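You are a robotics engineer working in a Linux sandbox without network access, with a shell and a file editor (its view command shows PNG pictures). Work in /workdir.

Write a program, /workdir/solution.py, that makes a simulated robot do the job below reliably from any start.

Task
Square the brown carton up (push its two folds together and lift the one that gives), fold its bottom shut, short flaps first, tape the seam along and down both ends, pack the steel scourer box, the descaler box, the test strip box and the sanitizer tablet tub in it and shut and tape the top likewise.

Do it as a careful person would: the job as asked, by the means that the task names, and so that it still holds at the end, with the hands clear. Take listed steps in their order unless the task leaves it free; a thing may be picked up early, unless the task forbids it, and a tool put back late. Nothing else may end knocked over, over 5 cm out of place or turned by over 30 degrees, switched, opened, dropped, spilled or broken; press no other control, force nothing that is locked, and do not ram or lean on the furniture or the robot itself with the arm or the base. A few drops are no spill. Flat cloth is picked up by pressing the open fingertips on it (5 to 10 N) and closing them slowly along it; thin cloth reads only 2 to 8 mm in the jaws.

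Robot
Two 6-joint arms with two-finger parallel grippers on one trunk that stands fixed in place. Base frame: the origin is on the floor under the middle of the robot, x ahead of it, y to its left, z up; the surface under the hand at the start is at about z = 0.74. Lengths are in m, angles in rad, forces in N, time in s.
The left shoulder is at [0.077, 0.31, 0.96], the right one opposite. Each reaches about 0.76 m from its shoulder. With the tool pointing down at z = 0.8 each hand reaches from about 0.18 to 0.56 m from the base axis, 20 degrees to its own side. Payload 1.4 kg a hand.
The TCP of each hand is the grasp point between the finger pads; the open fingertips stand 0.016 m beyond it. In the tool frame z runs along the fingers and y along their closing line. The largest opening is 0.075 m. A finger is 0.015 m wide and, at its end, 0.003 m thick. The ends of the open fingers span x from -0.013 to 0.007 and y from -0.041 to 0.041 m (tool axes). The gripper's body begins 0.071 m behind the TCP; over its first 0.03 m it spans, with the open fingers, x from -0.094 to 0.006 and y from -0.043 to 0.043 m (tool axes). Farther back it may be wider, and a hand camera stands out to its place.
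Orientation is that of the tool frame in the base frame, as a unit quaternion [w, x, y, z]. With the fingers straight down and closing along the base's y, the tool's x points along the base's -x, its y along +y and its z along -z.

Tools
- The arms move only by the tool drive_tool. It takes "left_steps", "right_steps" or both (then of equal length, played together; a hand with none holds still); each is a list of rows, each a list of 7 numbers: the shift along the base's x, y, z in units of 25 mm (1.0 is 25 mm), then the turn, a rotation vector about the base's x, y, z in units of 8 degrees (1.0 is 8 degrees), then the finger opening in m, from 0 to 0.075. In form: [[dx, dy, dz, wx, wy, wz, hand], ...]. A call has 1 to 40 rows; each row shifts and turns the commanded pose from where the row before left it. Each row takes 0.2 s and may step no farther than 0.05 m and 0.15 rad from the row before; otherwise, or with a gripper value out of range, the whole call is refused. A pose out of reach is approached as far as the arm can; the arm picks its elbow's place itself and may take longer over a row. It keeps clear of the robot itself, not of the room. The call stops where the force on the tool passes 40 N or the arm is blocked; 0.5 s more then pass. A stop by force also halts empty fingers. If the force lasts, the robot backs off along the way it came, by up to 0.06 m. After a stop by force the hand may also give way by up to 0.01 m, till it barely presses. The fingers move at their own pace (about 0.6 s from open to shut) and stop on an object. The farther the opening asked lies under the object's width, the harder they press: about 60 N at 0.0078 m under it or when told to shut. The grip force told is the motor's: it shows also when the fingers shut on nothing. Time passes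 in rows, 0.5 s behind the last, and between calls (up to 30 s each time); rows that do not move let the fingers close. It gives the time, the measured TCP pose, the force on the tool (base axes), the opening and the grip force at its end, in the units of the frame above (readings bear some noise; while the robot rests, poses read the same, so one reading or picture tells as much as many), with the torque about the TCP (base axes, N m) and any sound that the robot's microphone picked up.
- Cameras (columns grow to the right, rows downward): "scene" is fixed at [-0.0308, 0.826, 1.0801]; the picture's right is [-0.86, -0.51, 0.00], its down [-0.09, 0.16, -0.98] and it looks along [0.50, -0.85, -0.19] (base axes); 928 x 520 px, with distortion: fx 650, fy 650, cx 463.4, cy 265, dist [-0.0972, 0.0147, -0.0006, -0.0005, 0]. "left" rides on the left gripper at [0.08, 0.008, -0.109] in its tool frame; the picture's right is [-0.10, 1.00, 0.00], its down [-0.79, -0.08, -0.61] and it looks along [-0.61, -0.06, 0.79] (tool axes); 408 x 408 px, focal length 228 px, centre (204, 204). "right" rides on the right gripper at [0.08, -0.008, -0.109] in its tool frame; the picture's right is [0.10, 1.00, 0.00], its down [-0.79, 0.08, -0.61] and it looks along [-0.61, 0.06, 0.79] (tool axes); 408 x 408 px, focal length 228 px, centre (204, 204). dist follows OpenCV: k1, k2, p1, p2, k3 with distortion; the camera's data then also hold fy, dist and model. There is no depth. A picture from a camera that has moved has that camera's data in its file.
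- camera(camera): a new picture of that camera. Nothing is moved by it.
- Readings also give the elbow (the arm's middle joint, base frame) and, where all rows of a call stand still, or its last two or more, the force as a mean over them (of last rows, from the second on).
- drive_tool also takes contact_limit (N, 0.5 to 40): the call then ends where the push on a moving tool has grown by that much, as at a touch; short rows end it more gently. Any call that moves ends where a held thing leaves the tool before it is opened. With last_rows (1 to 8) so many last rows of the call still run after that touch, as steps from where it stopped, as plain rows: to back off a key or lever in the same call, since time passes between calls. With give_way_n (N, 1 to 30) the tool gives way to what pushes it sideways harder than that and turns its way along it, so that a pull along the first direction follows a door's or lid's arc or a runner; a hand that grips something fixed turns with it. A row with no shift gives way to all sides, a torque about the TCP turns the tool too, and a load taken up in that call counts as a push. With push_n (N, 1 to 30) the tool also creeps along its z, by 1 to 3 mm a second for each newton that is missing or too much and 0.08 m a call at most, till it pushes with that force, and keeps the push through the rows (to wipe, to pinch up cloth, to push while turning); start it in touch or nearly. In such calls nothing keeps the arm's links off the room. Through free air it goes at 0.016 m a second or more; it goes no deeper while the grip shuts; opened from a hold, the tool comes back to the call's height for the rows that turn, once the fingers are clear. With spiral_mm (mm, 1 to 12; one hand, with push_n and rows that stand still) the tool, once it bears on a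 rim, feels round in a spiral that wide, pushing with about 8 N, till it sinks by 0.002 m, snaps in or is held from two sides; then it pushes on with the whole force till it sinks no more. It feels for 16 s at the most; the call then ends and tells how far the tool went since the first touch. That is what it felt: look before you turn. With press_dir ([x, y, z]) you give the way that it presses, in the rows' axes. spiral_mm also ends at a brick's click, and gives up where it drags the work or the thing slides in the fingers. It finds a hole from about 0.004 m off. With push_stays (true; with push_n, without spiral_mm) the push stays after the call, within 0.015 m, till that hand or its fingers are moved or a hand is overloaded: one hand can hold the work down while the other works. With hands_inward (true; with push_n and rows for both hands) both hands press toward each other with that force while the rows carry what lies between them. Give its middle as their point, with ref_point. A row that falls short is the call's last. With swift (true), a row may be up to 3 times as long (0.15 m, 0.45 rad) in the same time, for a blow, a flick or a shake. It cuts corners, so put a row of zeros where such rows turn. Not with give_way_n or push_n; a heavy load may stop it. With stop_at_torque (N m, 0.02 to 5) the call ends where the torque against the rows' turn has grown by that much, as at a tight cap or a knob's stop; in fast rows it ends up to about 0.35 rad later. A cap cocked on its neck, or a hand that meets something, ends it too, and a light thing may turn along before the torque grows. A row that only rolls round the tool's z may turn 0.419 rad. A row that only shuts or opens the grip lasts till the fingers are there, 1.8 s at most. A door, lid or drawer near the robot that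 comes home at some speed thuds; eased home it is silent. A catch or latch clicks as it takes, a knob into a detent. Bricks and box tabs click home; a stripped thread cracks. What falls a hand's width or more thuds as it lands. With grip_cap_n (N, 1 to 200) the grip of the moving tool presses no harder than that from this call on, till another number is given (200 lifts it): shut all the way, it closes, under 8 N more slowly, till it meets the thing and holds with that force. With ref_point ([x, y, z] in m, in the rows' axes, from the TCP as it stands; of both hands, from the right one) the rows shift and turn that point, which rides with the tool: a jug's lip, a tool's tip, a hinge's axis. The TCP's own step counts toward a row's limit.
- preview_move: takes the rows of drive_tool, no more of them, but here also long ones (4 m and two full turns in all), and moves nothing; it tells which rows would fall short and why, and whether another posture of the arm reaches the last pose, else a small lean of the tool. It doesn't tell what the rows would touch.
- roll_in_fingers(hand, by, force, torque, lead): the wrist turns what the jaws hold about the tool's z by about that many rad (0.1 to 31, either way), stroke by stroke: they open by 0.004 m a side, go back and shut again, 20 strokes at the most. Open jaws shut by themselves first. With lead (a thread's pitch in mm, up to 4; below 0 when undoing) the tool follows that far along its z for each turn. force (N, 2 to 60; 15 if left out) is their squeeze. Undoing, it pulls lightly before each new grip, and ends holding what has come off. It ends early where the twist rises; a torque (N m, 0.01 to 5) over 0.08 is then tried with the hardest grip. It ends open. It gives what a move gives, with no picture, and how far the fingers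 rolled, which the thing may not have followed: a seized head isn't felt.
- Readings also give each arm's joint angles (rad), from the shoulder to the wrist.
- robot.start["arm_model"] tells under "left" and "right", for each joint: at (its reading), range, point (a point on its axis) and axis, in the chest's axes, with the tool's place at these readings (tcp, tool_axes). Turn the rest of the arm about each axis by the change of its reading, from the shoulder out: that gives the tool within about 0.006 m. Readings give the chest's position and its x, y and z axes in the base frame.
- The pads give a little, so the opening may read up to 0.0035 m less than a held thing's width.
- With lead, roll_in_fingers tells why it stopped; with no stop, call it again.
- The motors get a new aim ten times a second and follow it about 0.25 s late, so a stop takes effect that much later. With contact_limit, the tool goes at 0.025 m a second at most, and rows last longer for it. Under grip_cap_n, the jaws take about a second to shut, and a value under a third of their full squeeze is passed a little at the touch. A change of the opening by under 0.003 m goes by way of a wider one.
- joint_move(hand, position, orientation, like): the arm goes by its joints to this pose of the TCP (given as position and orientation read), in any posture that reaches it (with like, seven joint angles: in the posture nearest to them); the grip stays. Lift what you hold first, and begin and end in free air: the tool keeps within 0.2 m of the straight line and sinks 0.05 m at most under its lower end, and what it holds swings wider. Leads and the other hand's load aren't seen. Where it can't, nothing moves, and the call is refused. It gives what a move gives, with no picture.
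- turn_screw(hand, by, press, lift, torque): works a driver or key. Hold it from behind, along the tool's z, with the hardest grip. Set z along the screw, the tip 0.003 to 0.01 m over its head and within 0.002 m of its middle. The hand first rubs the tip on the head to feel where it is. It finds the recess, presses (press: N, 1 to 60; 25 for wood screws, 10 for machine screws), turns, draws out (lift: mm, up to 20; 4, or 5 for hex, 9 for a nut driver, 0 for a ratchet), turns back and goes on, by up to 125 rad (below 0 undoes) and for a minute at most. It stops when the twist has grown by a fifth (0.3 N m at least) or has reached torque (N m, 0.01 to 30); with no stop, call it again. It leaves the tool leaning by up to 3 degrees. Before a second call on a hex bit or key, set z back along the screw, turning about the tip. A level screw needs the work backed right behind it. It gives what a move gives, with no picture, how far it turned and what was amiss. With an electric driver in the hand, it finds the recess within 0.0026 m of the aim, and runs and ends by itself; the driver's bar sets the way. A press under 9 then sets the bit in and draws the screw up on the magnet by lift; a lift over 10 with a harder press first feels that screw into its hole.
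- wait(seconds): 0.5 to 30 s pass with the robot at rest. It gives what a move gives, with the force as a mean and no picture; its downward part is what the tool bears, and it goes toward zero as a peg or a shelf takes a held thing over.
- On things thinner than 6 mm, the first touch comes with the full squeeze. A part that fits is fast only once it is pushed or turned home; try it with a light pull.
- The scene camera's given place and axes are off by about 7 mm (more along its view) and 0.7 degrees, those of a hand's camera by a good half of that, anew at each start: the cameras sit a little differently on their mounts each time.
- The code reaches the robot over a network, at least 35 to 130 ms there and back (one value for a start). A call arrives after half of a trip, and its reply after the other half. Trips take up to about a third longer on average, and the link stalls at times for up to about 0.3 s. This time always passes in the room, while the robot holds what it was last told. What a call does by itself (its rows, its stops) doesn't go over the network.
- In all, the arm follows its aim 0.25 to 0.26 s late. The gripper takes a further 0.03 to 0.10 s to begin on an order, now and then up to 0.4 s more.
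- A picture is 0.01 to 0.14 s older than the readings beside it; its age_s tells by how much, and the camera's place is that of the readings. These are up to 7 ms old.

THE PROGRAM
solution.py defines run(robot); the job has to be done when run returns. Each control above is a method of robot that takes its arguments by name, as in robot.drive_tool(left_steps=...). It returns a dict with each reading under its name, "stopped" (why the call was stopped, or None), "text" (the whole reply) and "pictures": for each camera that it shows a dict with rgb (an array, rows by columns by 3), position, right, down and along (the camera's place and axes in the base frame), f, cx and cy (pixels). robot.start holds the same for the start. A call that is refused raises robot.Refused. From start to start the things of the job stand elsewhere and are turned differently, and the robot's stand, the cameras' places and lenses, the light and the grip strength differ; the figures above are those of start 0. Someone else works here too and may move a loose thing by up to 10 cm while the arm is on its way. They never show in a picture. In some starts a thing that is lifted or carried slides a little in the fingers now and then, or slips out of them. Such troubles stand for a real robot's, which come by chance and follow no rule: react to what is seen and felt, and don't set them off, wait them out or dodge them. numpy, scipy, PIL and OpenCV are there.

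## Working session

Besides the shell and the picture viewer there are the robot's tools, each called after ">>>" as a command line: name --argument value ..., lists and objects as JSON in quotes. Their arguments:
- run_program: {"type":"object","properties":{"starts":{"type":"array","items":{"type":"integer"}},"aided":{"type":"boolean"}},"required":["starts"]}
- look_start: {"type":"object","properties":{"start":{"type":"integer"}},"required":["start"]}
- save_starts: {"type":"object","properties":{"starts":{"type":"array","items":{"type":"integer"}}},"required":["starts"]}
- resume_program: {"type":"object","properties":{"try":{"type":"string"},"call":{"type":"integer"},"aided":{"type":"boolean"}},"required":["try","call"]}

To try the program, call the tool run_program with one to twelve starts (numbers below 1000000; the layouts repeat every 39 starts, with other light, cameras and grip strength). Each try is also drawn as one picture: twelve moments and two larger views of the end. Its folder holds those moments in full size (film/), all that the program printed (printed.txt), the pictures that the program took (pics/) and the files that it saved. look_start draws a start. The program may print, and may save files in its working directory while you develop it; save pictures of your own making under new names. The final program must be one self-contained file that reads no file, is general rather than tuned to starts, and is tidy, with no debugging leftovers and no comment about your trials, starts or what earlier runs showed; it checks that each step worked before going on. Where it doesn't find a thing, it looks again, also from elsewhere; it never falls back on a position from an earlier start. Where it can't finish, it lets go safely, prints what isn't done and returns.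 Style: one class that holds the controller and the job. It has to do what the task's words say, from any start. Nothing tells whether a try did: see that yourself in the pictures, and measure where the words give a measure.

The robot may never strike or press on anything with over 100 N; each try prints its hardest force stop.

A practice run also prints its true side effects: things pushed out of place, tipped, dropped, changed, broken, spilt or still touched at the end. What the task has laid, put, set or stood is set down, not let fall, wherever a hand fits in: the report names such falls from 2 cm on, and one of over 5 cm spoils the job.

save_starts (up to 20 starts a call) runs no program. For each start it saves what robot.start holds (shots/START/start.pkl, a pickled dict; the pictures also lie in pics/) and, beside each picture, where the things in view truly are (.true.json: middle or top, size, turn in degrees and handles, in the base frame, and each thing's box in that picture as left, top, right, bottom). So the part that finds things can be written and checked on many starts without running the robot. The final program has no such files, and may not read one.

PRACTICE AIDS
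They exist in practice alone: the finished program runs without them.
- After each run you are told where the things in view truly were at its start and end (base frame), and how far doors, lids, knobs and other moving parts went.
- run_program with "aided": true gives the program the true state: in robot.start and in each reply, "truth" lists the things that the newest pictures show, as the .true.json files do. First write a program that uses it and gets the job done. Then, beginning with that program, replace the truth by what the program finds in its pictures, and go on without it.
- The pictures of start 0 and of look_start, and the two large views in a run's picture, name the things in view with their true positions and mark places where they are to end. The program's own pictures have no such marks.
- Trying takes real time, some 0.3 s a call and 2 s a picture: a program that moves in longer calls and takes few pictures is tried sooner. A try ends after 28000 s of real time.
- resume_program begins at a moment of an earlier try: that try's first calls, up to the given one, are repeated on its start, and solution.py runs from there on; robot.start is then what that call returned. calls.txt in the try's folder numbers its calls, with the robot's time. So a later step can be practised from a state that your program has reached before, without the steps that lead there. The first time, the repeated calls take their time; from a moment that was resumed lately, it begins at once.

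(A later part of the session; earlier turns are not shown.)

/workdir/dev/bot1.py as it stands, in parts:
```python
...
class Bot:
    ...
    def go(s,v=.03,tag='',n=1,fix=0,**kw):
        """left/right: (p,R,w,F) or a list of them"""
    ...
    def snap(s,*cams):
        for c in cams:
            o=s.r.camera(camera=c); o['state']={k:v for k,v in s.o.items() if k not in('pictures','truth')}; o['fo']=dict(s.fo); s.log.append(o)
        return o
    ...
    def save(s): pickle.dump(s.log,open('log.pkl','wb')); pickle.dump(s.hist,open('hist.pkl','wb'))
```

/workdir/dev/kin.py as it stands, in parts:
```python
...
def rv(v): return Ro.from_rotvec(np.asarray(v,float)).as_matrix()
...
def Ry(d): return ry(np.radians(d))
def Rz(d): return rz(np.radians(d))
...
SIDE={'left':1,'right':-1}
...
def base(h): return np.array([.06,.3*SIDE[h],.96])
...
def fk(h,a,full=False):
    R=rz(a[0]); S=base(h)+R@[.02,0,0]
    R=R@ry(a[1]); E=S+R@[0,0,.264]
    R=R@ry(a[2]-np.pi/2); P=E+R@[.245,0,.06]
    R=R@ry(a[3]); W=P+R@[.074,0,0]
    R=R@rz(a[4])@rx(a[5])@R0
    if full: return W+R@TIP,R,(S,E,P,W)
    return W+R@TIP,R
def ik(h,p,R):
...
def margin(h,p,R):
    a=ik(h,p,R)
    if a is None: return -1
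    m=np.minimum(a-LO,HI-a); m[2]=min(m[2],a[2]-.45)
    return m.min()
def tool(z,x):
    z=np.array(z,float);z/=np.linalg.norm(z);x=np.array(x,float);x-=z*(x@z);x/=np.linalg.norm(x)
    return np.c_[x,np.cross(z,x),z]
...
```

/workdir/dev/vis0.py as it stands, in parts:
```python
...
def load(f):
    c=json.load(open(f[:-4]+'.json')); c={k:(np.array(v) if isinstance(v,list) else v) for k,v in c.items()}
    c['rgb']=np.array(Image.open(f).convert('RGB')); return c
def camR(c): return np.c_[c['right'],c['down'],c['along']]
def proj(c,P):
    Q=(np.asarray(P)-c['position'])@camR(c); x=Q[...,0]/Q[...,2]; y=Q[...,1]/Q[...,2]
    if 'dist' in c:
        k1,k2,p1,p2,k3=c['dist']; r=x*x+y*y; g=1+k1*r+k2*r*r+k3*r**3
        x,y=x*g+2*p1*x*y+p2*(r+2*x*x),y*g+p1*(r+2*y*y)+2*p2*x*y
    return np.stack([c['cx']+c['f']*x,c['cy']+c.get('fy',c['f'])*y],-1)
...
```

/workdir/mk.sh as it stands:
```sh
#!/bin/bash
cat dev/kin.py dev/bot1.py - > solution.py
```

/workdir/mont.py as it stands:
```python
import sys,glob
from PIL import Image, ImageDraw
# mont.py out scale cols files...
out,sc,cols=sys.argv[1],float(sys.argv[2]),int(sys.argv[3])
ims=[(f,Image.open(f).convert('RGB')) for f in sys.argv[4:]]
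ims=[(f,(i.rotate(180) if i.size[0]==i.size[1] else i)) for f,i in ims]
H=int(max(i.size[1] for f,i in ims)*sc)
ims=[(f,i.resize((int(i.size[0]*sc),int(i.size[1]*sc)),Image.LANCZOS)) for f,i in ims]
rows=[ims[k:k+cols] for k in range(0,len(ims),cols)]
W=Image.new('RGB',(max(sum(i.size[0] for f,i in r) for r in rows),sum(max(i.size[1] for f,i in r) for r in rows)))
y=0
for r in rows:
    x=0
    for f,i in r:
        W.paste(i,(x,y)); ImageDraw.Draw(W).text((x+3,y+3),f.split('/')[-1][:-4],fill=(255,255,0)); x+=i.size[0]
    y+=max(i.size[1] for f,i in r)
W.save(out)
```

View /workdir/runs/016_start8/film.png

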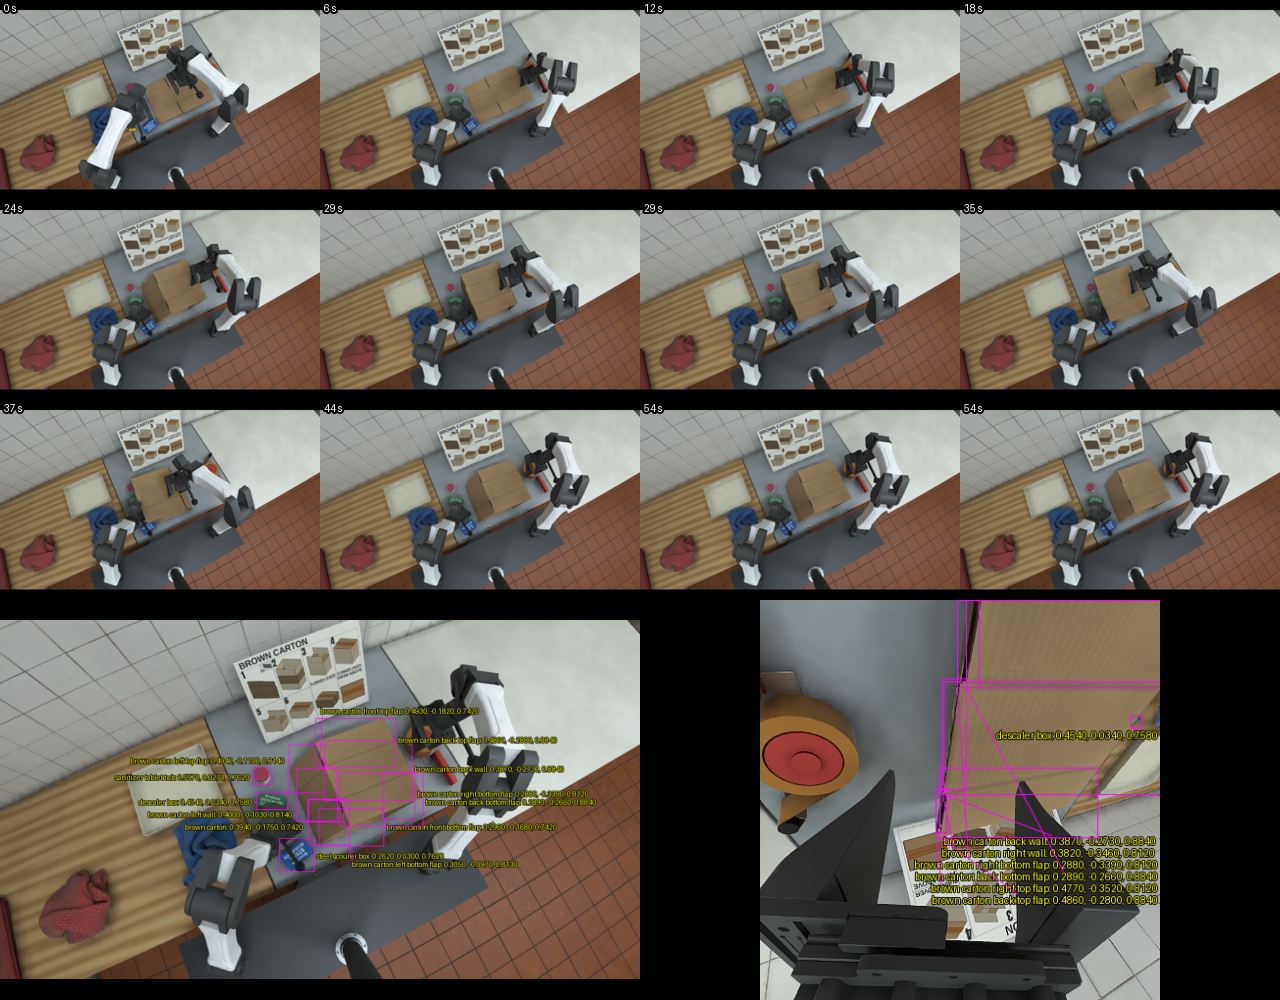

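```bash
cd /workdir; ls shots/8 shots/8/pics; python3 -c "
import json,glob
for f in sorted(glob.glob('shots/8/pics/*.true.json'))[:3]:
    print(f)
    for t in json.load(open(f)) if isinstance(json.load(open(f)),list) else [json.load(open(f))]: print(json.dumps(t)[:3000])
" | head -60; cat runs/016_start8/printed.txt
```

```text
shots/8:
pics
start.pkl

shots/8/pics:
000_left.json
000_left.png
000_left.true.json
000_right.json
000_right.png
000_right.true.json
000_scene.json
000_scene.png
000_scene.true.json
shots/8/pics/000_left.true.json
{"time_s": 0.0, "things": [{"name": "brown carton", "centre": [0.39, -0.165, 0.742], "size": [0.24, 0.111, 0.004], "yaw": -90.0, "tilt": 0, "foot_top_z": [0.74, 0.743], "box": [61, 144, 172, 198]}, {"name": "steel scourer box", "centre": [0.263, 0.018, 0.762], "size": [0.095, 0.055, 0.045], "yaw": 106.0, "tilt": 0, "foot_top_z": [0.74, 0.785], "box": [147, 62, 227, 134]}, {"name": "brown carton inside", "top": [0.34, -0.165, 0.828], "size": [0.228, 0.158], "yaw": -90.0}, {"name": "descaler box", "centre": [0.454, 0.034, 0.758], "size": [0.09, 0.05, 0.036], "yaw": -130.0, "tilt": 0, "foot_top_z": [0.74, 0.776], "box": [184, 178, 238, 226]}, {"name": "test strip box", "centre": [0.321, 0.119, 0.753], "size": [0.075, 0.04, 0.026], "yaw": -21.0, "tilt": 0, "foot_top_z": [0.74, 0.766], "box": [237, 100, 281, 158]}, {"name": "sanitizer tablet tub", "centre": [0.557, 0.027, 0.762], "size": [0.05, 0.05, 0.045], "yaw": -147.0, "tilt": 0, "foot_top_z": [0.74, 0.785], "box": [200, 227, 224, 257]}, {"name": "brown carton front bottom flap", "centre": [0.291, -0.165, 0.742], "handles": [[0.256, -0.126, 0.742]], "moves": "turns", "axis": [0.0, 1.0, 0.0], "pivot": [0.334, -0.165, 0.742], "now": 0.0, "shut_open": [90.0, 0.0], "box": [0, 90, 157, 154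]}, {"name": "brown carton left bottom flap", "centre": [0.295, -0.13, 0.749], "handles": [[0.26, -0.157, 0.75]], "moves": "turns", "axis": [0.0, -1.0, 0.03], "pivot": [0.338, -0.13, 0.749], "now": 0.0, "shut_open": [90.0, 0.0], "box": [39, 93, 157, 158]}, {"name": "brown carton back bottom flap", "centre": [0.291, -0.335, 0.752], "handles": [[0.256, -0.374, 0.752]], "moves": "turns", "axis": [0.0, -1.0, 0.0], "pivot": [0.334, -0.335, 0.752], "now": 0.0, "shut_open": [90.0, 0.0], "box": [0, 104, 61, 162]}, {"name": "brown carton left wall", "centre": [0.39, -0.13, 0.749], "moves": "turns", "axis": [-1.0, 0.0, 0.0], "pivot": [0.39, -0.215, 0.75], "now": 2.0, "shut_open": [90.0, 0.0], "box": [64, 147, 171, 205]}, {"name": "brown carton back wall", "centre": [0.39, -0.335, 0.752], "moves": "turns", "axis": [-1.0, 0.0, 0.0], "pivot": [0.39, -0.455, 0.75], "now": 178.0, "shut_open": [90.0, 0.0], "box": [0, 155, 90, 213]}, {"name": "brown carton front top flap", "centre": [0.489, -0.165, 0.742], "handles": [[0.524, -0.165, 0.742]], "moves": "turns", "axis": [0.0, -1.0, 0.0], "pivot": [0.446, -0.165, 0.742], "now": 0.0, "shut_open": [90.0, 0.0], "box": [89, 198, 178, 229]}, {"name": "brown carton left top flap", "centre": [0.485, -0.13, 0.749], "handles": [[0.52, -0.13, 0.749]], "moves": "turns", "axis": [0.0, 1.0, -0.03], "pivot": [0.442, -0.13, 0.749], "now": 0.0, "shut_open": [90.0, 0.0], "box": [90, 197, 177, 231]}, {"name": "brown carton back top flap", "centre": [0.489, -0.335, 0.752], "handles": [[0.524, -0.335, 0.752]], "moves": "turns", "axis": [0.0, 1.0, 0.0], "pivot": [0.446, -0.335, 0.752], "now": 0.0, "shut_open": [90.0, 0.0], "box": [0, 207, 96, 242]}, {"name": "blue tea towel", "centre": [0.382, 0.302, 0.764],
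shots/8/pics/000_right.true.json
{"time_s": 0.0, "things": [{"name": "brown carton", "centre": [0.39, -0.165, 0.742], "size": [0.24, 0.111, 0.004], "yaw": -90.0, "tilt": 0, "foot_top_z": [0.74, 0.743]}, {"name": "steel scourer box", "centre": [0.263, 0.018, 0.762], "size": [0.095, 0.055, 0.045], "yaw": 106.0, "tilt": 0, "foot_top_z": [0.74, 0.785], "box": [335, 44, 408, 107]}, {"name": "brown carton inside", "top": [0.34, -0.165, 0.828], "size": [0.228, 0.158], "yaw": -90.0}, {"name": "descaler box", "centre": [0.454, 0.034, 0.758], "size": [0.09, 0.05, 0.036], "yaw": -130.0, "tilt": 0, "foot_top_z": [0.74, 0.776], "box": [304, 167, 360, 222]}, {"name": "test strip box", "centre": [0.321, 0.119, 0.753], "size": [0.075, 0.04, 0.026], "yaw": -21.0, "tilt": 0, "foot_top_z": [0.74, 0.766], "box": [384, 114, 408, 153]}, {"name": "sanitizer tablet tub", "centre": [0.557, 0.027, 0.762], "size": [0.05, 0.05, 0.045], "yaw": -147.0, "tilt": 0, "foot_top_z": [0.74, 0.785], "box": [301, 222, 326, 247]}, {"name": "brown carton front bottom flap", "centre": [0.291, -0.165, 0.742], "handles": [[0.256, -0.126, 0.742]], "moves": "turns", "axis": [0.0, 1.0, 0.0], "pivot": [0.334, -0.165, 0.742], "now": 0.0, "shut_open": [90.0, 0.0], "box": [201, 39, 334, 110]}, {"name": "brown carton left bottom flap", "centre": [0.295, -0.13, 0.749], "handles": [[0.26, -0.157, 0.75]], "moves": "turns", "axis": [0.0, -1.0, 0.03], "pivot": [0.338, -0.13, 0.749], "now": 0.0, "shut_open": [90.0, 0.0], "box": [204, 43, 334, 125]}, {"name": "brown carton back bottom flap", "centre": [0.291, -0.335, 0.752], "handles": [[0.256, -0.374, 0.752]], "moves": "turns", "axis": [0.0, -1.0, 0.0], "pivot": [0.334, -0.335, 0.752], "now": 0.0, "shut_open": [90.0, 0.0], "box": [4, 11, 207, 111]}, {"name": "brown carton left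 wall", "centre": [0.39, -0.13, 0.749], "moves": "turns", "axis": [-1.0, 0.0, 0.0], "pivot": [0.39, -0.215, 0.75], "now": 2.0, "shut_open": [90.0, 0.0], "box": [196, 113, 312, 183]}, {"name": "brown carton back wall", "centre": [0.39, -0.335, 0.752], "moves": "turns", "axis": [-1.0, 0.0, 0.0], "pivot": [0.39, -0.455, 0.75], "now": 178.0, "shut_open": [90.0, 0.0], "box": [26, 92, 204, 179]}, {"name": "brown carton front top flap", "centre": [0.489, -0.165, 0.742], "handles": [[0.524, -0.165, 0.742]], "moves": "turns", "axis": [0.0, -1.0, 0.0], "pivot": [0.446, -0.165, 0.742], "now": 0.0, "shut_open": [90.0, 0.0], "box": [191, 178, 198, 215]}, {"name": "brown carton left top flap", "centre": [0.485, -0.13, 0.749], "handles": [[0.52, -0.13, 0.749]], "moves": "turns", "axis": [0.0, 1.0, -0.03], "pivot": [0.442, -0.13, 0.749], "now": 0.0, "shut_open": [90.0, 0.0], "box": [194, 177, 288, 219]}, {"name": "brown carton back top flap", "centre": [0.489, -0.335, 0.752], "handles": [[0.524, -0.335, 0.752]], "moves": "turns", "axis": [0.0, 1.0, 0.0], "pivot": [0.446, -0.335, 0.752], "now": 0.0, "shut_open": [90.0, 0.0], "box": [52, 168, 194, 218]}, {"name": "blue tea towel", "centre": [0.382, 0.302, 0.764], "corners": [[0.362
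shots/8/pics/000_scene.true.json
{"time_s": 0.0, "things": [{"name": "brown carton", "centre": [0.39, -0.165, 0.742], "size": [0.24, 0.111, 0.004], "yaw": -90.0, "tilt": 0, "foot_top_z": [0.74, 0.743]}, {"name": "steel scourer box", "centre": [0.263, 0.018, 0.762], "size": [0.095, 0.055, 0.045], "yaw": 106.0, "tilt": 0, "foot_top_z": [0.74, 0.785], "box": [409, 312, 460, 361]}, {"name": "brown carton inside", "top": [0.34, -0.165, 0.828], "size": [0.228, 0.158], "yaw": -90.0}, {"name": "descaler box", "centre": [0.454, 0.034, 0.758], "size": [0.09, 0.05, 0.036], "yaw": -130.0, "tilt": 0, "foot_top_z": [0.74, 0.776]}, {"name": "test strip box", "centre": [0.321, 0.119, 0.753], "size": [0.075, 0.04, 0.026], "yaw": -21.0, "tilt": 0, "foot_top_z": [0.74, 0.766], "box": [374, 333, 395, 352]}, {"name": "sanitizer tablet tub", "centre": [0.557, 0.027, 0.762], "size": [0.05, 0.05, 0.045], "yaw": -147.0, "tilt": 0, "foot_top_z": [0.74, 0.785], "box": [368, 213, 386, 237]}, {"name": "brown carton front bottom flap", "centre": [0.291, -0.165, 0.742], "handles": [[0.256, -0.126, 0.742]], "moves": "turns", "axis": [0.0, 1.0, 0.0], "pivot": [0.334, -0.165, 0.742], "now": 0.0, "shut_open": [90.0, 0.0], "box": [449, 267, 555, 331]}, {"name": "brown carton left bottom flap", "centre": [0.295, -0.13, 0.749], "handles": [[0.26, -0.157, 0.75]], "moves": "turns", "axis": [0.0, -1.0, 0.03], "pivot": [0.338, -0.13, 0.749], "now": 0.0, "shut_open": [90.0, 0.0], "box": [448, 266, 529, 329]}, {"name": "brown carton back bottom flap", "centre": [0.291, -0.335, 0.752], "handles": [[0.256, -0.374, 0.752]], "moves": "turns", "axis": [0.0, -1.0, 0.0], "pivot": [0.334, -0.335, 0.752], "now": 0.0, "shut_open": [90.0, 0.0], "box": [515, 226, 619, 299]}, {"name": "brown carton left wall", "centre": [0.39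, -0.13, 0.749], "moves": "turns", "axis": [-1.0, 0.0, 0.0], "pivot": [0.39, -0.215, 0.75], "now": 2.0, "shut_open": [90.0, 0.0], "box": [427, 227, 513, 297]}, {"name": "brown carton back wall", "centre": [0.39, -0.335, 0.752], "moves": "turns", "axis": [-1.0, 0.0, 0.0], "pivot": [0.39, -0.455, 0.75], "now": 178.0, "shut_open": [90.0, 0.0], "box": [492, 191, 602, 267]}, {"name": "brown carton front top flap", "centre": [0.489, -0.165, 0.742], "handles": [[0.524, -0.165, 0.742]], "moves": "turns", "axis": [0.0, -1.0, 0.0], "pivot": [0.446, -0.165, 0.742], "now": 0.0, "shut_open": [90.0, 0.0], "box": [420, 197, 493, 240]}, {"name": "brown carton left top flap", "centre": [0.485, -0.13, 0.749], "handles": [[0.52, -0.13, 0.749]], "moves": "turns", "axis": [0.0, 1.0, -0.03], "pivot": [0.442, -0.13, 0.749], "now": 0.0, "shut_open": [90.0, 0.0], "box": [420, 198, 492, 256]}, {"name": "brown carton back top flap", "centre": [0.489, -0.335, 0.752], "handles": [[0.524, -0.335, 0.752]], "moves": "turns", "axis": [0.0, 1.0, 0.0], "pivot": [0.446, -0.335, 0.752], "now": 0.0, "shut_open": [90.0, 0.0], "box": [478, 189, 569, 225]}, {"name": "blue tea towel", "centre": [0.382, 0.302, 0.764], "corners": [[0.362, 0.2, 0.742], [0.49
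 l 5.7 [ 0.349 -0.026  0.753] e [-11   9   0] [1.3 2.7 0.1] F [-4.4, 11.3, 22.5] w 0.0 
 r 5.7 [ 0.352 -0.445  0.773] e [ 0 -4  6] [-0.7 -0.4  0.1] F [-3.1, 0.6, 6.3] w 0.0749 
 r 13.3 [ 0.352 -0.41   0.788] e [-2  7  0] [ 1.6 -0.1  0.6] F [1.4, -24.5, 0.1] w 0.0751 
     bc back wall[0.396, -0.314, 0.761] now=174.8; bc left wall[0.399, -0.11, 0.753] now=5.2;
 r 15.9 [ 0.352 -0.407  0.808] e [1 5 2] [ 1.5 -0.1  0.3] F [-0.7, -18.0, -0.8] w 0.0751 
     bc back wall[0.396, -0.311, 0.783] now=167.4; bc left wall[0.4, -0.108, 0.764] now=12.6;
 r 18.8 [ 0.352 -0.398  0.84 ] e [2 3 2] [ 1.2 -0.3  0.2] F [0.2, -12.4, 0.2] w 0.0749 
     bc back wall[0.396, -0.301, 0.813] now=156.7; bc left wall[0.4, -0.103, 0.779] now=23.3;
 r 21.6 [ 0.352 -0.379  0.873] e [2 4 2] [ 1.4 -0.3  0.3] F [1.1, -7.7, 1.0] w 0.0749 
     bc back wall[0.397, -0.282, 0.847] now=143.3; bc left wall[0.403, -0.093, 0.796] now=36.7;
 r 24.4 [ 0.352 -0.349  0.906] e [0 7 3] [1.9 0.1 0.1] F [1.0, -4.5, 1.0] w 0.0749 
     bc back wall[0.395, -0.249, 0.882] now=126.4; bc left wall[0.403, -0.077, 0.813] now=53.6;
 r 27.2 [ 0.352 -0.312  0.93 ] e [-2 11  3] [2.7 0.7 0.3] F [1.8, -4.1, 0.1] w 0.0749 
     bc back wall[0.394, -0.209, 0.905] now=110.0; bc left wall[0.403, -0.058, 0.825] now=70.0;
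 r 30.0 [ 0.352 -0.27   0.943] e [-4 10  0] [2.9 1.6 0.3] F [2.2, -2.8, -0.5] w 0.0749 
     bc back wall[0.395, -0.17, 0.915] now=95.7; bc left wall[0.404, -0.039, 0.83] now=84.3;
 r 32.4 [ 0.352 -0.24   0.946] e [-1  7  0] [ 2.2  0.4 -0. ] F [2.9, -3.2, 2.5] w 0.0749 
     bc back wall[0.398, -0.144, 0.916] now=86.9; bc left wall[0.405, -0.027, 0.83] now=93.1;
 r 34.6 [ 0.352 -0.211  0.943] e [ 1  2 -1] [ 0.8 -0.4 -0.3] F [3.0, -3.9, 1.6] w 0.0749 
     bc back wall[0.399, -0.122, 0.913] now=77.5; bc left wall[0.405, -0.018, 0.829] now=102.5;
 r 36.8 [ 0.352 -0.182  0.936] e [-4 -4 -7] [-0.6  0.8 -0.5] F [0.7, -4.7, 2.5] w 0.0749 
     bc back wall[0.401, -0.102, 0.902] now=62.0; bc left wall[0.405, -0.019, 0.827] now=118.0;
 r 41.8 [ 0.352 -0.37   0.958] e [-3  0  0] [ 0.1  0.8 -0.1] F [-2.9, 2.5, -2.1] w 0.0749 
     bc left wall[0.4, -0.103, 0.814] now=54.5;
 r 43.6 [ 0.352 -0.43   0.958] e [-3  1  1] [0.  0.7 0.1] F [-4.3, 3.7, -1.2] w 0.0749 
     bc left wall[0.4, -0.103, 0.814] now=54.5;
     bc left wall[0.4, -0.103, 0.814] now=54.5;
```

```bash
cd /workdir; ls -t tmp | head -40; ls runs/00[4-8]*/pics | grep -v json | head -80
```

```text
a.png
k2.py
k.py
b.png
tab2.py
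tab.py
sc1.png
sc0.png
runs/004_start8/pics:
000_left.png
000_right.png
000_scene.png
004_right.png
006_right.png
009_right.png
011_right.png
014_right.png
018_right.png
020_right.png
022_right.png
023_scene.png

runs/005_start8/pics:
000_left.png
000_right.png
000_scene.png
004_right.png
006_right.png
009_right.png
011_right.png
015_right.png
017_right.png
019_right.png
022_right.png
023_scene.png

runs/006_start8/pics:
000_left.png
000_right.png
000_scene.png
005_right.png
008_right.png
011_right.png
015_right.png

runs/007_start3/pics:
000_left.png
000_right.png
000_scene.png
005_right.png
007_right.png
009_right.png
013_right.png
015_right.png
017_right.png

runs/008_start8/pics:
000_left.png
000_right.png
000_scene.png
002_left.png
003_right.png
005_left.png
006_right.png
009_left.png
010_right.png
012_left.png
013_right.png
015_left.png
016_right.png
019_left.png
020_right.png
021_scene.png
```

```bash
cd /workdir; python3 mont.py tmp/a.png 1.0 4 runs/004_start8/pics/0{09,11,14,18,20,22}_right.png runs/005_start8/pics/0{04,06,09,11,15,17}_right.png
```

```text
(no output)
```

View /workdir/tmp/a.png

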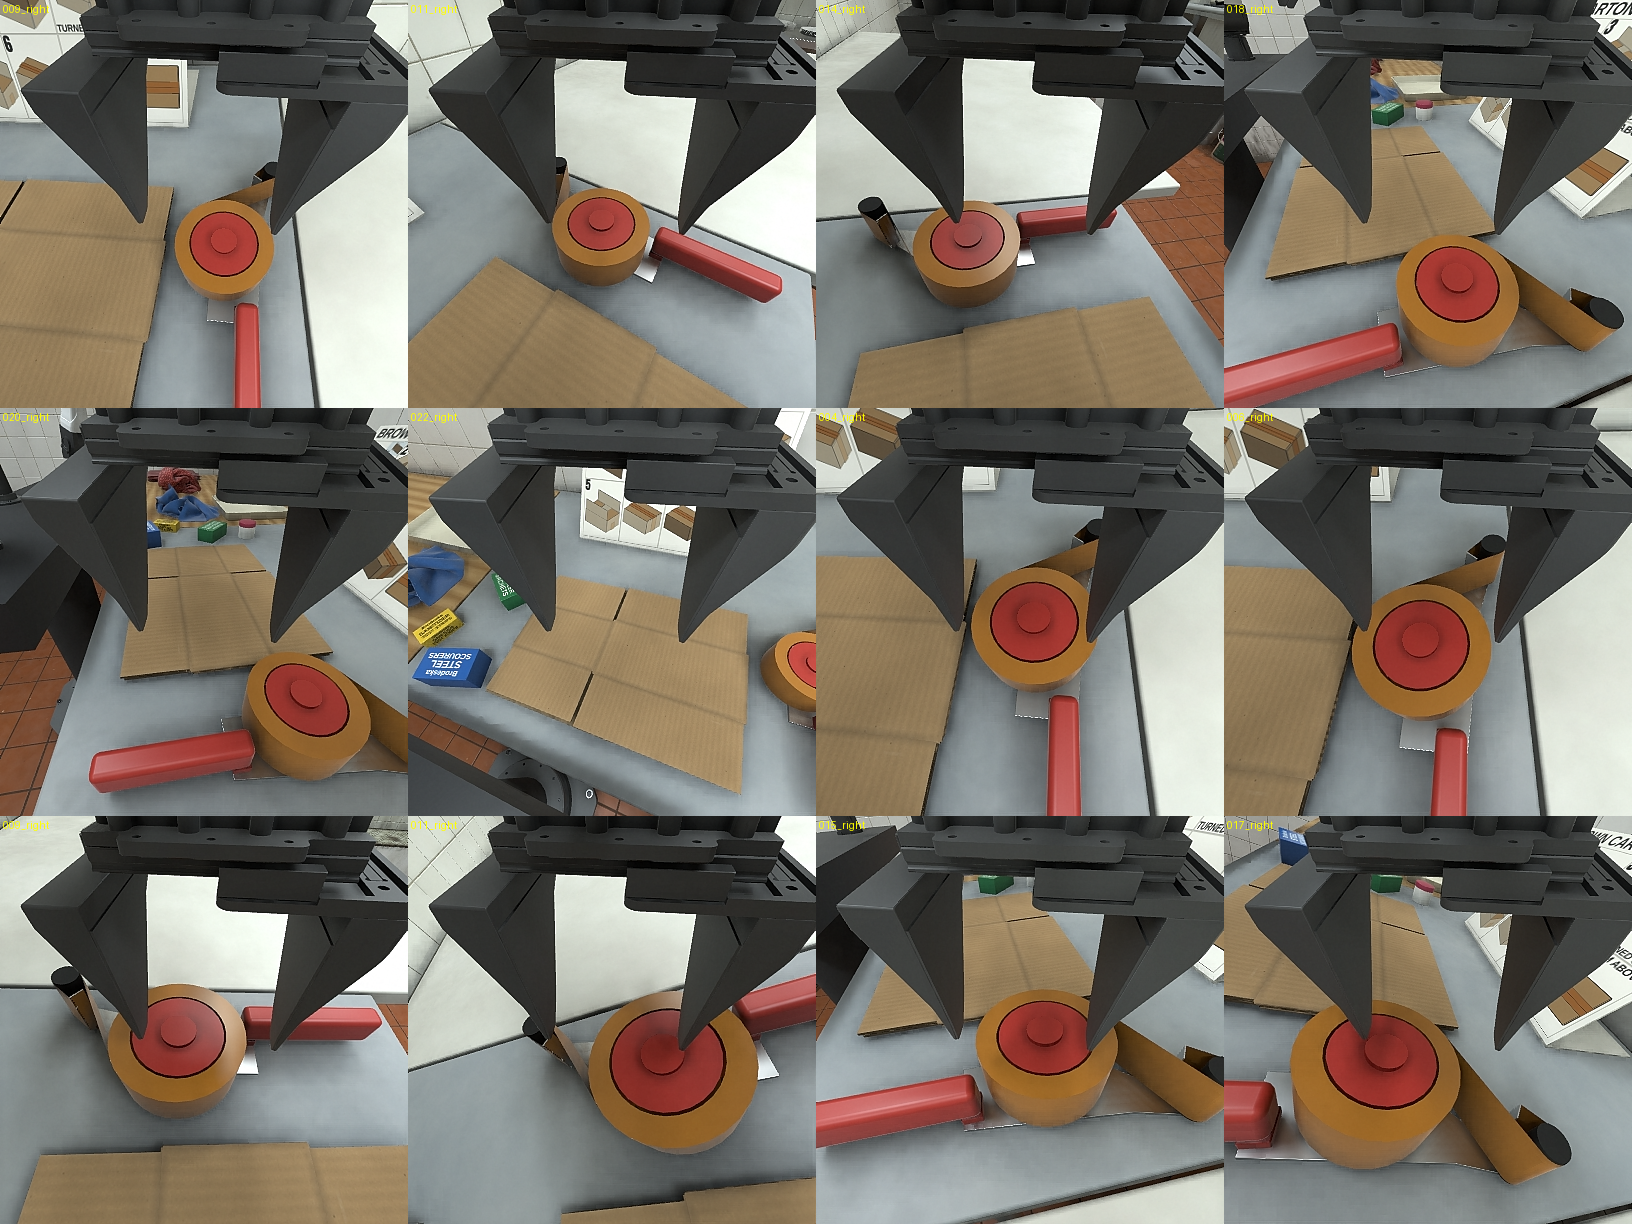

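```bash
cd /workdir; cat > dev/truecam.py <<'E'
import sys; sys.path.insert(0,'/workdir/dev')
from kin import *
from vis0 import *
from scipy.optimize import least_squares
import itertools
NAMES=('steel scourer box','descaler box','test strip box','brown carton')
S8=np.array(list(itertools.product((-.5,.5),repeat=3)))
def corners(t): return np.array(t['centre'])+(S8*t['size'])@Rz(t['yaw']).T
def fitcam(c,things,names=NAMES,verbose=False):
    T=[t for t in things if 'box' in t and 'size' in t and 'centre' in t and (t['name'] in names or names is None) and not t.get('tilt')]
    H,W=c['rgb'].shape[:2]
    R=camR(c)
    def cam(x):
        d=dict(c); R2=rv(x[3:6])@R; d['position']=np.array(c['position'])+x[:3]; d['right'],d['down'],d['along']=R2.T; return d
    def res(x):
        d=cam(x); out=[]
        for t in T:
            uv=proj(d,corners(t)); b=np.r_[uv.min(0),uv.max(0)]; B=np.array(t['box'],float)
            ok=np.array([B[0]>0,B[1]>0,B[2]<W,B[3]<H])
            if ok.all(): out+=list(b-B)
        return np.r_[out,x[:3]/.05,x[3:]/.3]
    r=least_squares(res,np.zeros(6),loss='soft_l1')
    if verbose: print([t['name'] for t in T],np.round(r.fun[:-6],1))
    n=len(r.fun)-6
    return cam(r.x),r.x,n,np.sqrt((r.fun[:-6]**2).mean()) if n else 0
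if __name__=='__main__':
    for s in (8,3,5):
      for h in SIDE:
        f=f'/workdir/shots/{s}/pics/000_{h}'
        c=load(f+'.png'); T=json.load(open(f+'.true.json'))['things']
        print([t['name'] for t in T if 'box' in t and 'size' in t])
        d,x,n,e=fitcam(c,T,verbose=True); print(s,h,np.round(x[:3]*1e3),np.round(np.degrees(x[3:]),1),n,e)
E
python3 dev/truecam.py
```

```text
['brown carton', 'steel scourer box', 'descaler box', 'test strip box', 'sanitizer tablet tub']
['brown carton', 'steel scourer box', 'descaler box', 'test strip box'] [-1.9 -0.6  6.1 -0.7 -0.   1.5 -1.5 -2.   2.  -0.6  3.3  2.7  0.1 -0.1 -0.9  0.8]
8 left [28. 78. 14.] [-11.5   4.8  -2.8] 16 2.1624164520260716
['steel scourer box', 'descaler box', 'test strip box', 'sanitizer tablet tub', 'red tape gun']
['steel scourer box', 'descaler box', 'test strip box'] [ 0. -0. -0.  0.]
8 right [-4. -2.  1.] [-0.2  1.6  0.2] 4 0.00875166329014642
['test strip box', 'sanitizer tablet tub']
['test strip box'] []
3 left [0. 0. 0.] [0. 0. 0.] 0 0
['descaler box', 'sanitizer tablet tub', 'red tape gun']
['descaler box'] [-0.  0.  0. -0.]
3 right [-3.  0. -2.] [-1.4  3.3  1.3] 4 0.0069208982576728076
['steel scourer box', 'descaler box', 'test strip box', 'sanitizer tablet tub']
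['steel scourer box', 'descaler box', 'test strip box'] [ 0.1  0.1  0.   0.1 -0.1 -0.2  0.1  0.1 -0.2 -0.   0.1 -0. ]
5 left [ 3. 11.  7.] [ 0.1  1.8 -3.5] 12 0.09813870132007979
['steel scourer box', 'descaler box', 'test strip box', 'sanitizer tablet tub']
['steel scourer box', 'descaler box', 'test strip box'] [-14.4  -8.4   0.3   7.4   1.6   0.8  -0.1  -0.8]
5 right [-132.   71.  -67.] [-13.7 -22.2  -4. ] 8 6.4738574677867415
```

```bash
cd /workdir; cat >> dev/bot1.py <<'E'
    def goq(s,step=.06,**kw):
        """joint space move: left/right = joint angles"""
        T={}
        N=max(int(np.ceil(np.abs(np.array(a)-ik(h,*s.des[h])).max()/step)) for h,a in kw.items())+1
        for h,a in kw.items():
            a0=ik(h,*s.des[h]); T[h]=[fk(h,a0+(a-a0)*f) for f in np.arange(1,N+1)/N]
        return s.go(v=.045,tag='-',**T)
E
./mk.sh <<'E'
def sample(h,rng,c):
    while True:
        tgt=c+[rng.uniform(-.04,.06),rng.uniform(-.1,.1)+(.12 if h=='left' else 0),0]
        el=np.radians(rng.uniform(0,55)); az=rng.uniform(-np.pi,np.pi)
        d=np.array([np.sin(el)*np.cos(az),np.sin(el)*np.sin(az),-np.cos(el)])
        ro=rng.uniform(-1.6,1.6)
        R=tool(d,[-np.cos(ro),-np.sin(ro),0]if el<.5 else rv(d*ro)@np.cross([0,1.,0],d))@Ry(18)
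        cam=tgt-d*rng.uniform(.3,.48); p=cam-R@[.08,0,-.109]
        if p[2]<.9 or cam[2]<.92 or p[0]>.5 or margin(h,p,R)<.12: continue
        a=ik(h,p,R); _,_,(S,E,P,W)=fk(h,a,True)
        if np.linalg.norm((W-base(h))[:2])<.2 or W[2]<1.02 or W[1]*SIDE[h]<-.1 or p[0]<.24: continue
        return a
def run(robot):
    b=Bot(robot); rng=np.random.default_rng(1)
    c=np.array([t for t in robot.start['truth'] if t['name']=='brown carton'][0]['centre'])+[0,-.085,0]
    park={h:np.array([.5*SIDE[h],-.3,1.3,1.1,0,0]) for h in SIDE}
    for h in SIDE:
        b.goq(**park)
        for k in range(20):
            for tr in range(200):
                a=sample(h,rng,c); a0=ik(h,*b.des[h])
                P=np.array([fk(h,a0+(a-a0)*f)[0] for f in np.linspace(0,1,12)])
                if P[:,2].min()>.89 and P[:,0].max()<.54: break
            b.goq(**{h:a},step=.09); b.snap(h); b.log[-1]['hand']=h
    b.save()
E
```

```text
(no output)
```

>>> run_program --starts '[8,3,5]' --aided true

```text
start 8: the program ran to its end; ended at 179 s after 85 calls; force stops 0; side effects: none; picture: runs/017_start8/film.png
truly, at the start (base frame, m): brown carton middle [0.39, -0.165, 0.742], turned -90.0 degrees; steel scourer box middle [0.263, 0.018, 0.762], turned 106.0 degrees; brown carton inside top [0.34, -0.165, 0.828], turned -90.0 degrees; descaler box middle [0.454, 0.034, 0.758], turned -130.0 degrees; test strip box middle [0.321, 0.119, 0.753], turned -21.0 degrees; sanitizer tablet tub middle [0.557, 0.027, 0.762], turned -147.0 degrees; brown carton front bottom flap middle [0.291, -0.165, 0.742], turned to 0.0 degrees (shut 90.0, open 0.0); brown carton left bottom flap middle [0.295, -0.13, 0.749], turned to 0.0 degrees (shut 90.0, open 0.0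); brown carton back bottom flap middle [0.291, -0.335, 0.752], turned to 0.0 degrees (shut 90.0, open 0.0); brown carton left wall middle [0.39, -0.13, 0.749], turned to 2.0 degrees (shut 90.0, open 0.0); brown carton back wall middle [0.39, -0.335, 0.752], turned to 178.0 degrees (shut 90.0, open 0.0); brown carton front top flap middle [0.489, -0.165, 0.742], turned to 0.0 degrees (shut 90.0, open 0.0); brown carton left top flap middle [0.485, -0.13, 0.749], turned to 0.0 degrees (shut 90.0, open 0.0); brown carton back top flap middle [0.489, -0.335, 0.752], turned to 0.0 degrees (shut 90.0, open 0.0); blue tea towel middle [0.382, 0.302, 0.764], its own corners [[0.32, 0.398, 0.742], [0.338, 0.267, 0.741], [0.362, 0.2, 0.742], [0.518, 0.381, 0.742]], 27% lying open; red tape gun middle [0.399, -0.54, 0.769], turned 0.0 degrees
truly, at the end (base frame, m): brown carton middle [0.39, -0.165, 0.742], turned -90.0 degrees; steel scourer box middle [0.263, 0.018, 0.762], turned 106.0 degrees; brown carton inside top [0.34, -0.165, 0.828], turned -90.0 degrees; descaler box middle [0.454, 0.034, 0.758], turned -130.0 degrees; test strip box middle [0.321, 0.119, 0.753], turned -21.0 degrees; sanitizer tablet tub middle [0.557, 0.027, 0.762], turned -147.0 degrees; brown carton back bottom flap middle [0.291, -0.335, 0.752], turned to 0.0 degrees (shut 90.0, open 0.0); brown carton back wall middle [0.39, -0.335, 0.752], turned to 178.0 degrees (shut 90.0, open 0.0); brown carton front bottom flap middle [0.291, -0.165, 0.742], turned to 0.0 degrees (shut 90.0, open 0.0); brown carton back top flap middle [0.489, -0.335, 0.752], turned to 0.0 degrees (shut 90.0, open 0.0); brown carton left bottom flap middle [0.295, -0.13, 0.749], turned to 0.0 degrees (shut 90.0,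 open 0.0); brown carton left wall middle [0.39, -0.13, 0.749], turned to 2.0 degrees (shut 90.0, open 0.0); red tape gun middle [0.399, -0.54, 0.769], turned 0.0 degrees; brown carton front top flap middle [0.489, -0.165, 0.742], turned to 0.0 degrees (shut 90.0, open 0.0); brown carton left top flap middle [0.485, -0.13, 0.749], turned to 0.0 degrees (shut 90.0, open 0.0)
truly, parts that move: brown carton front bottom flap turns from 90 (shut) to 0 (open) degrees: 0 at the start, 0 to 0 on the way, 0 at the end; brown carton left bottom flap turns from 90 (shut) to 0 (open) degrees: 0 at the start, 0 to 0 on the way, 0 at the end; brown carton back bottom flap turns from 90 (shut) to 0 (open) degrees: 0 at the start, 0 to 0 on the way, 0 at the end; brown carton left wall turns from 90 (shut) to 0 (open) degrees: 2 at the start, 2 to 2 on the way, 2 at the end; brown carton back wall turns from 90 (shut) to 0 (open) degrees: 178 at the start, 178 to 178 on the way, 178 at the end; brown carton front top flap turns from 90 (shut) to 0 (open) degrees: 0 at the start, 0 to 0 on the way, 0 at the end; brown carton left top flap turns from 90 (shut) to 0 (open) degrees: 0 at the start, 0 to 0 on the way, 0 at the end; brown carton back top flap turns from 90 (shut) to 0 (open) degrees: 0 at the start, 0 to 0 on the way, 0 at the end

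start 3: the program ran to its end; ended at 178 s after 85 calls; force stops 0; side effects: none; picture: runs/017_start3/film.png
truly, at the start (base frame, m): brown carton middle [0.34, -0.165, 0.742], turned -90.0 degrees; steel scourer box middle [0.192, 0.04, 0.762], turned 178.0 degrees; brown carton inside top [0.29, -0.165, 0.828], turned -90.0 degrees; descaler box middle [0.37, 0.012, 0.758], turned 173.0 degrees; test strip box middle [0.31, 0.125, 0.753], turned -51.0 degrees; sanitizer tablet tub middle [0.525, 0.105, 0.762], turned -16.0 degrees; brown carton back wall middle [0.34, -0.335, 0.752], turned to 178.0 degrees (shut 90.0, open 0.0); blue tea towel middle [0.332, 0.302, 0.764], its own corners [[0.27, 0.398, 0.742], [0.288, 0.267, 0.741], [0.312, 0.2, 0.742], [0.468, 0.381, 0.742]], 27% lying open; brown carton back bottom flap middle [0.241, -0.335, 0.752], turned to 0.0 degrees (shut 90.0, open 0.0); brown carton left wall middle [0.34, -0.13, 0.749], turned to 2.0 degrees (shut 90.0, open 0.0); brown carton front bottom flap middle [0.241, -0.165, 0.742], turned to 0.0 degrees (shut 90.0, open 0.0); brown carton left bottom flap middle [0.245, -0.13, 0.749], turned to 0.0 degrees (shut 90.0, open 0.0); brown carton back top flap middle [0.439, -0.335, 0.752], turned to 0.0 degrees (shut 90.0, open 0.0); brown carton front top flap middle [0.439, -0.165, 0.742], turned to 0.0 degrees (shut 90.0, open 0.0); brown carton left top flap middle [0.435, -0.13, 0.749], turned to 0.0 degrees (shut 90.0, open 0.0); red tape gun middle [0.349, -0.54, 0.769], turned 0.0 degrees
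truly, at the end (base frame, m): brown carton middle [0.34, -0.165, 0.742], turned -90.0 degrees; steel scourer box middle [0.192, 0.04, 0.762], turned 178.0 degrees; brown carton inside top [0.29, -0.165, 0.828], turned -90.0 degrees; descaler box middle [0.37, 0.012, 0.758], turned 173.0 degrees; test strip box middle [0.31, 0.125, 0.753], turned -51.0 degrees; sanitizer tablet tub middle [0.525, 0.105, 0.762], turned -16.0 degrees; brown carton left bottom flap middle [0.245, -0.13, 0.749], turned to 0.0 degrees (shut 90.0, open 0.0); brown carton front bottom flap middle [0.241, -0.165, 0.742], turned to 0.0 degrees (shut 90.0, open 0.0); brown carton left wall middle [0.34, -0.13, 0.749], turned to 2.0 degrees (shut 90.0, open 0.0); brown carton left top flap middle [0.435, -0.13, 0.749], turned to 0.0 degrees (shut 90.0, open 0.0); brown carton back bottom flap middle [0.241, -0.335, 0.752], turned to 0.0 degrees (shut 90.0, open 0.0); brown carton front top flap middle [0.439, -0.165, 0.742], turned to 0.0 degrees (shut 90.0, open 0.0); brown carton back wall middle [0.34, -0.335, 0.752], turned to 178.0 degrees (shut 90.0, open 0.0); brown carton back top flap middle [0.439, -0.335, 0.752], turned to 0.0 degrees (shut 90.0, open 0.0); red tape gun middle [0.349, -0.54, 0.769], turned 0.0 degrees
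truly, parts that move: brown carton back wall turns from 90 (shut) to 0 (open) degrees: 178 at the start, 178 to 178 on the way, 178 at the end; brown carton back bottom flap turns from 90 (shut) to 0 (open) degrees: 0 at the start, 0 to 0 on the way, 0 at the end; brown carton left wall turns from 90 (shut) to 0 (open) degrees: 2 at the start, 2 to 2 on the way, 2 at the end; brown carton front bottom flap turns from 90 (shut) to 0 (open) degrees: 0 at the start, 0 to 0 on the way, 0 at the end; brown carton left bottom flap turns from 90 (shut) to 0 (open) degrees: 0 at the start, 0 to 0 on the way, 0 at the end; brown carton back top flap turns from 90 (shut) to 0 (open) degrees: 0 at the start, 0 to 0 on the way, 0 at the end; brown carton front top flap turns from 90 (shut) to 0 (open) degrees: 0 at the start, 0 to 0 on the way, 0 at the end; brown carton left top flap turns from 90 (shut) to 0 (open) degrees: 0 at the start, 0 to 0 on the way, 0 at the end

start 5: the program ran to its end; ended at 208 s after 85 calls; force stops 0; side effects: none; picture: runs/017_start5/film.png
truly, at the start (base frame, m): brown carton middle [0.492, 0.012, 0.742], turned -111.0 degrees; steel scourer box middle [0.35, 0.253, 0.762], turned -80.0 degrees; brown carton inside top [0.446, 0.03, 0.828], turned -111.0 degrees; descaler box middle [0.56, 0.266, 0.758], turned 30.0 degrees; test strip box middle [0.441, 0.224, 0.753], turned -99.0 degrees; sanitizer tablet tub middle [0.748, 0.148, 0.762], turned 171.0 degrees; brown carton back bottom flap middle [0.338, -0.11, 0.752], turned to 0.0 degrees (shut 90.0, open 0.0); brown carton right bottom flap middle [0.328, -0.144, 0.745], turned to -0.0 degrees (shut 90.0, open 0.0); brown carton front bottom flap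 middle [0.4, 0.048, 0.742], turned to 0.0 degrees (shut 90.0, open 0.0); brown carton left bottom flap middle [0.416, 0.079, 0.749], turned to 0.0 degrees (shut 90.0, open 0.0); brown carton back wall middle [0.43, -0.146, 0.752], turned to 178.0 degrees (shut 90.0, open 0.0); brown carton left wall middle [0.505, 0.045, 0.749], turned to 2.0 degrees (shut 90.0, open 0.0); brown carton back top flap middle [0.522, -0.182, 0.752], turned to 0.0 degrees (shut 90.0, open 0.0); blue tea towel middle [0.482, 0.452, 0.764], its own corners [[0.42, 0.548, 0.742], [0.437, 0.417, 0.741], [0.462, 0.351, 0.742], [0.618, 0.532, 0.742]], 27% lying open; brown carton front top flap middle [0.584, -0.024, 0.742], turned to 0.0 degrees (shut 90.0, open 0.0); brown carton left top flap middle [0.593, 0.01, 0.749], turned to 0.0 degrees (shut 90.0, open 0.0)
truly, at the end (base frame, m): brown carton middle [0.492, 0.012, 0.742], turned -111.0 degrees; steel scourer box middle [0.35, 0.253, 0.762], turned -80.0 degrees; brown carton inside top [0.446, 0.03, 0.828], turned -111.0 degrees; descaler box middle [0.56, 0.266, 0.758], turned 30.0 degrees; test strip box middle [0.441, 0.224, 0.753], turned -99.0 degrees; sanitizer tablet tub middle [0.748, 0.148, 0.762], turned 171.0 degrees; brown carton back bottom flap middle [0.338, -0.11, 0.752], turned to 0.0 degrees (shut 90.0, open 0.0); brown carton back wall middle [0.43, -0.146, 0.752], turned to 178.0 degrees (shut 90.0, open 0.0); brown carton right bottom flap middle [0.328, -0.144, 0.745], turned to -0.0 degrees (shut 90.0, open 0.0); brown carton front bottom flap middle [0.4, 0.048, 0.742], turned to 0.0 degrees (shut 90.0, open 0.0); brown carton left bottom flap middle [0.416, 0.079, 0.749], turned to 0.0 degrees (shut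 90.0, open 0.0); brown carton left wall middle [0.505, 0.045, 0.749], turned to 2.0 degrees (shut 90.0, open 0.0); brown carton back top flap middle [0.522, -0.182, 0.752], turned to 0.0 degrees (shut 90.0, open 0.0); brown carton front top flap middle [0.584, -0.024, 0.742], turned to 0.0 degrees (shut 90.0, open 0.0); brown carton left top flap middle [0.593, 0.01, 0.749], turned to 0.0 degrees (shut 90.0, open 0.0)
truly, parts that move: brown carton back bottom flap turns from 90 (shut) to 0 (open) degrees: 0 at the start, 0 to 0 on the way, 0 at the end; brown carton right bottom flap turns from 90 (shut) to 0 (open) degrees: -0 at the start, -0 to -0 on the way, -0 at the end; brown carton front bottom flap turns from 90 (shut) to 0 (open) degrees: 0 at the start, 0 to 0 on the way, 0 at the end; brown carton left bottom flap turns from 90 (shut) to 0 (open) degrees: 0 at the start, 0 to 0 on the way, 0 at the end; brown carton back wall turns from 90 (shut) to 0 (open) degrees: 178 at the start, 178 to 178 on the way, 178 at the end; brown carton left wall turns from 90 (shut) to 0 (open) degrees: 2 at the start, 2 to 2 on the way, 2 at the end; brown carton back top flap turns from 90 (shut) to 0 (open) degrees: 0 at the start, 0 to 0 on the way, 0 at the end; brown carton front top flap turns from 90 (shut) to 0 (open) degrees: 0 at the start, 0 to 0 on the way, 0 at the end
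```

```bash
cd /workdir; python3 - <<'E'
import numpy as np,glob,cv2
from PIL import Image
out=[]
for h in('left','right'):
    A=np.array([np.array(Image.open(f).convert('L')) for f in glob.glob(f'shots/*/pics/000_{h}.png')])
    out.append(np.percentile(A,35,axis=0))
im=cv2.resize(np.hstack(out).astype(np.uint8),None,fx=2,fy=2)
im=cv2.cvtColor(np.clip(im*1.6,0,255).astype(np.uint8),cv2.COLOR_GRAY2RGB)
for k in range(0,408,50):
    im[2*k,::4]=(0,255,255); cv2.putText(im,str(k),(0,2*k),0,.4,(255,255,0))
    for o in(0,816): im[::4,o+2*k]=(0,255,255); cv2.putText(im,str(k),(o+2*k,12),0,.4,(255,255,0))
Image.fromarray(im).save('tmp/a.png')
E
python3 mont.py tmp/b.png .5 8 $(ls runs/017_start8/pics/*.png | grep -v 000_ | head -40)
```

```text
(no output)
```

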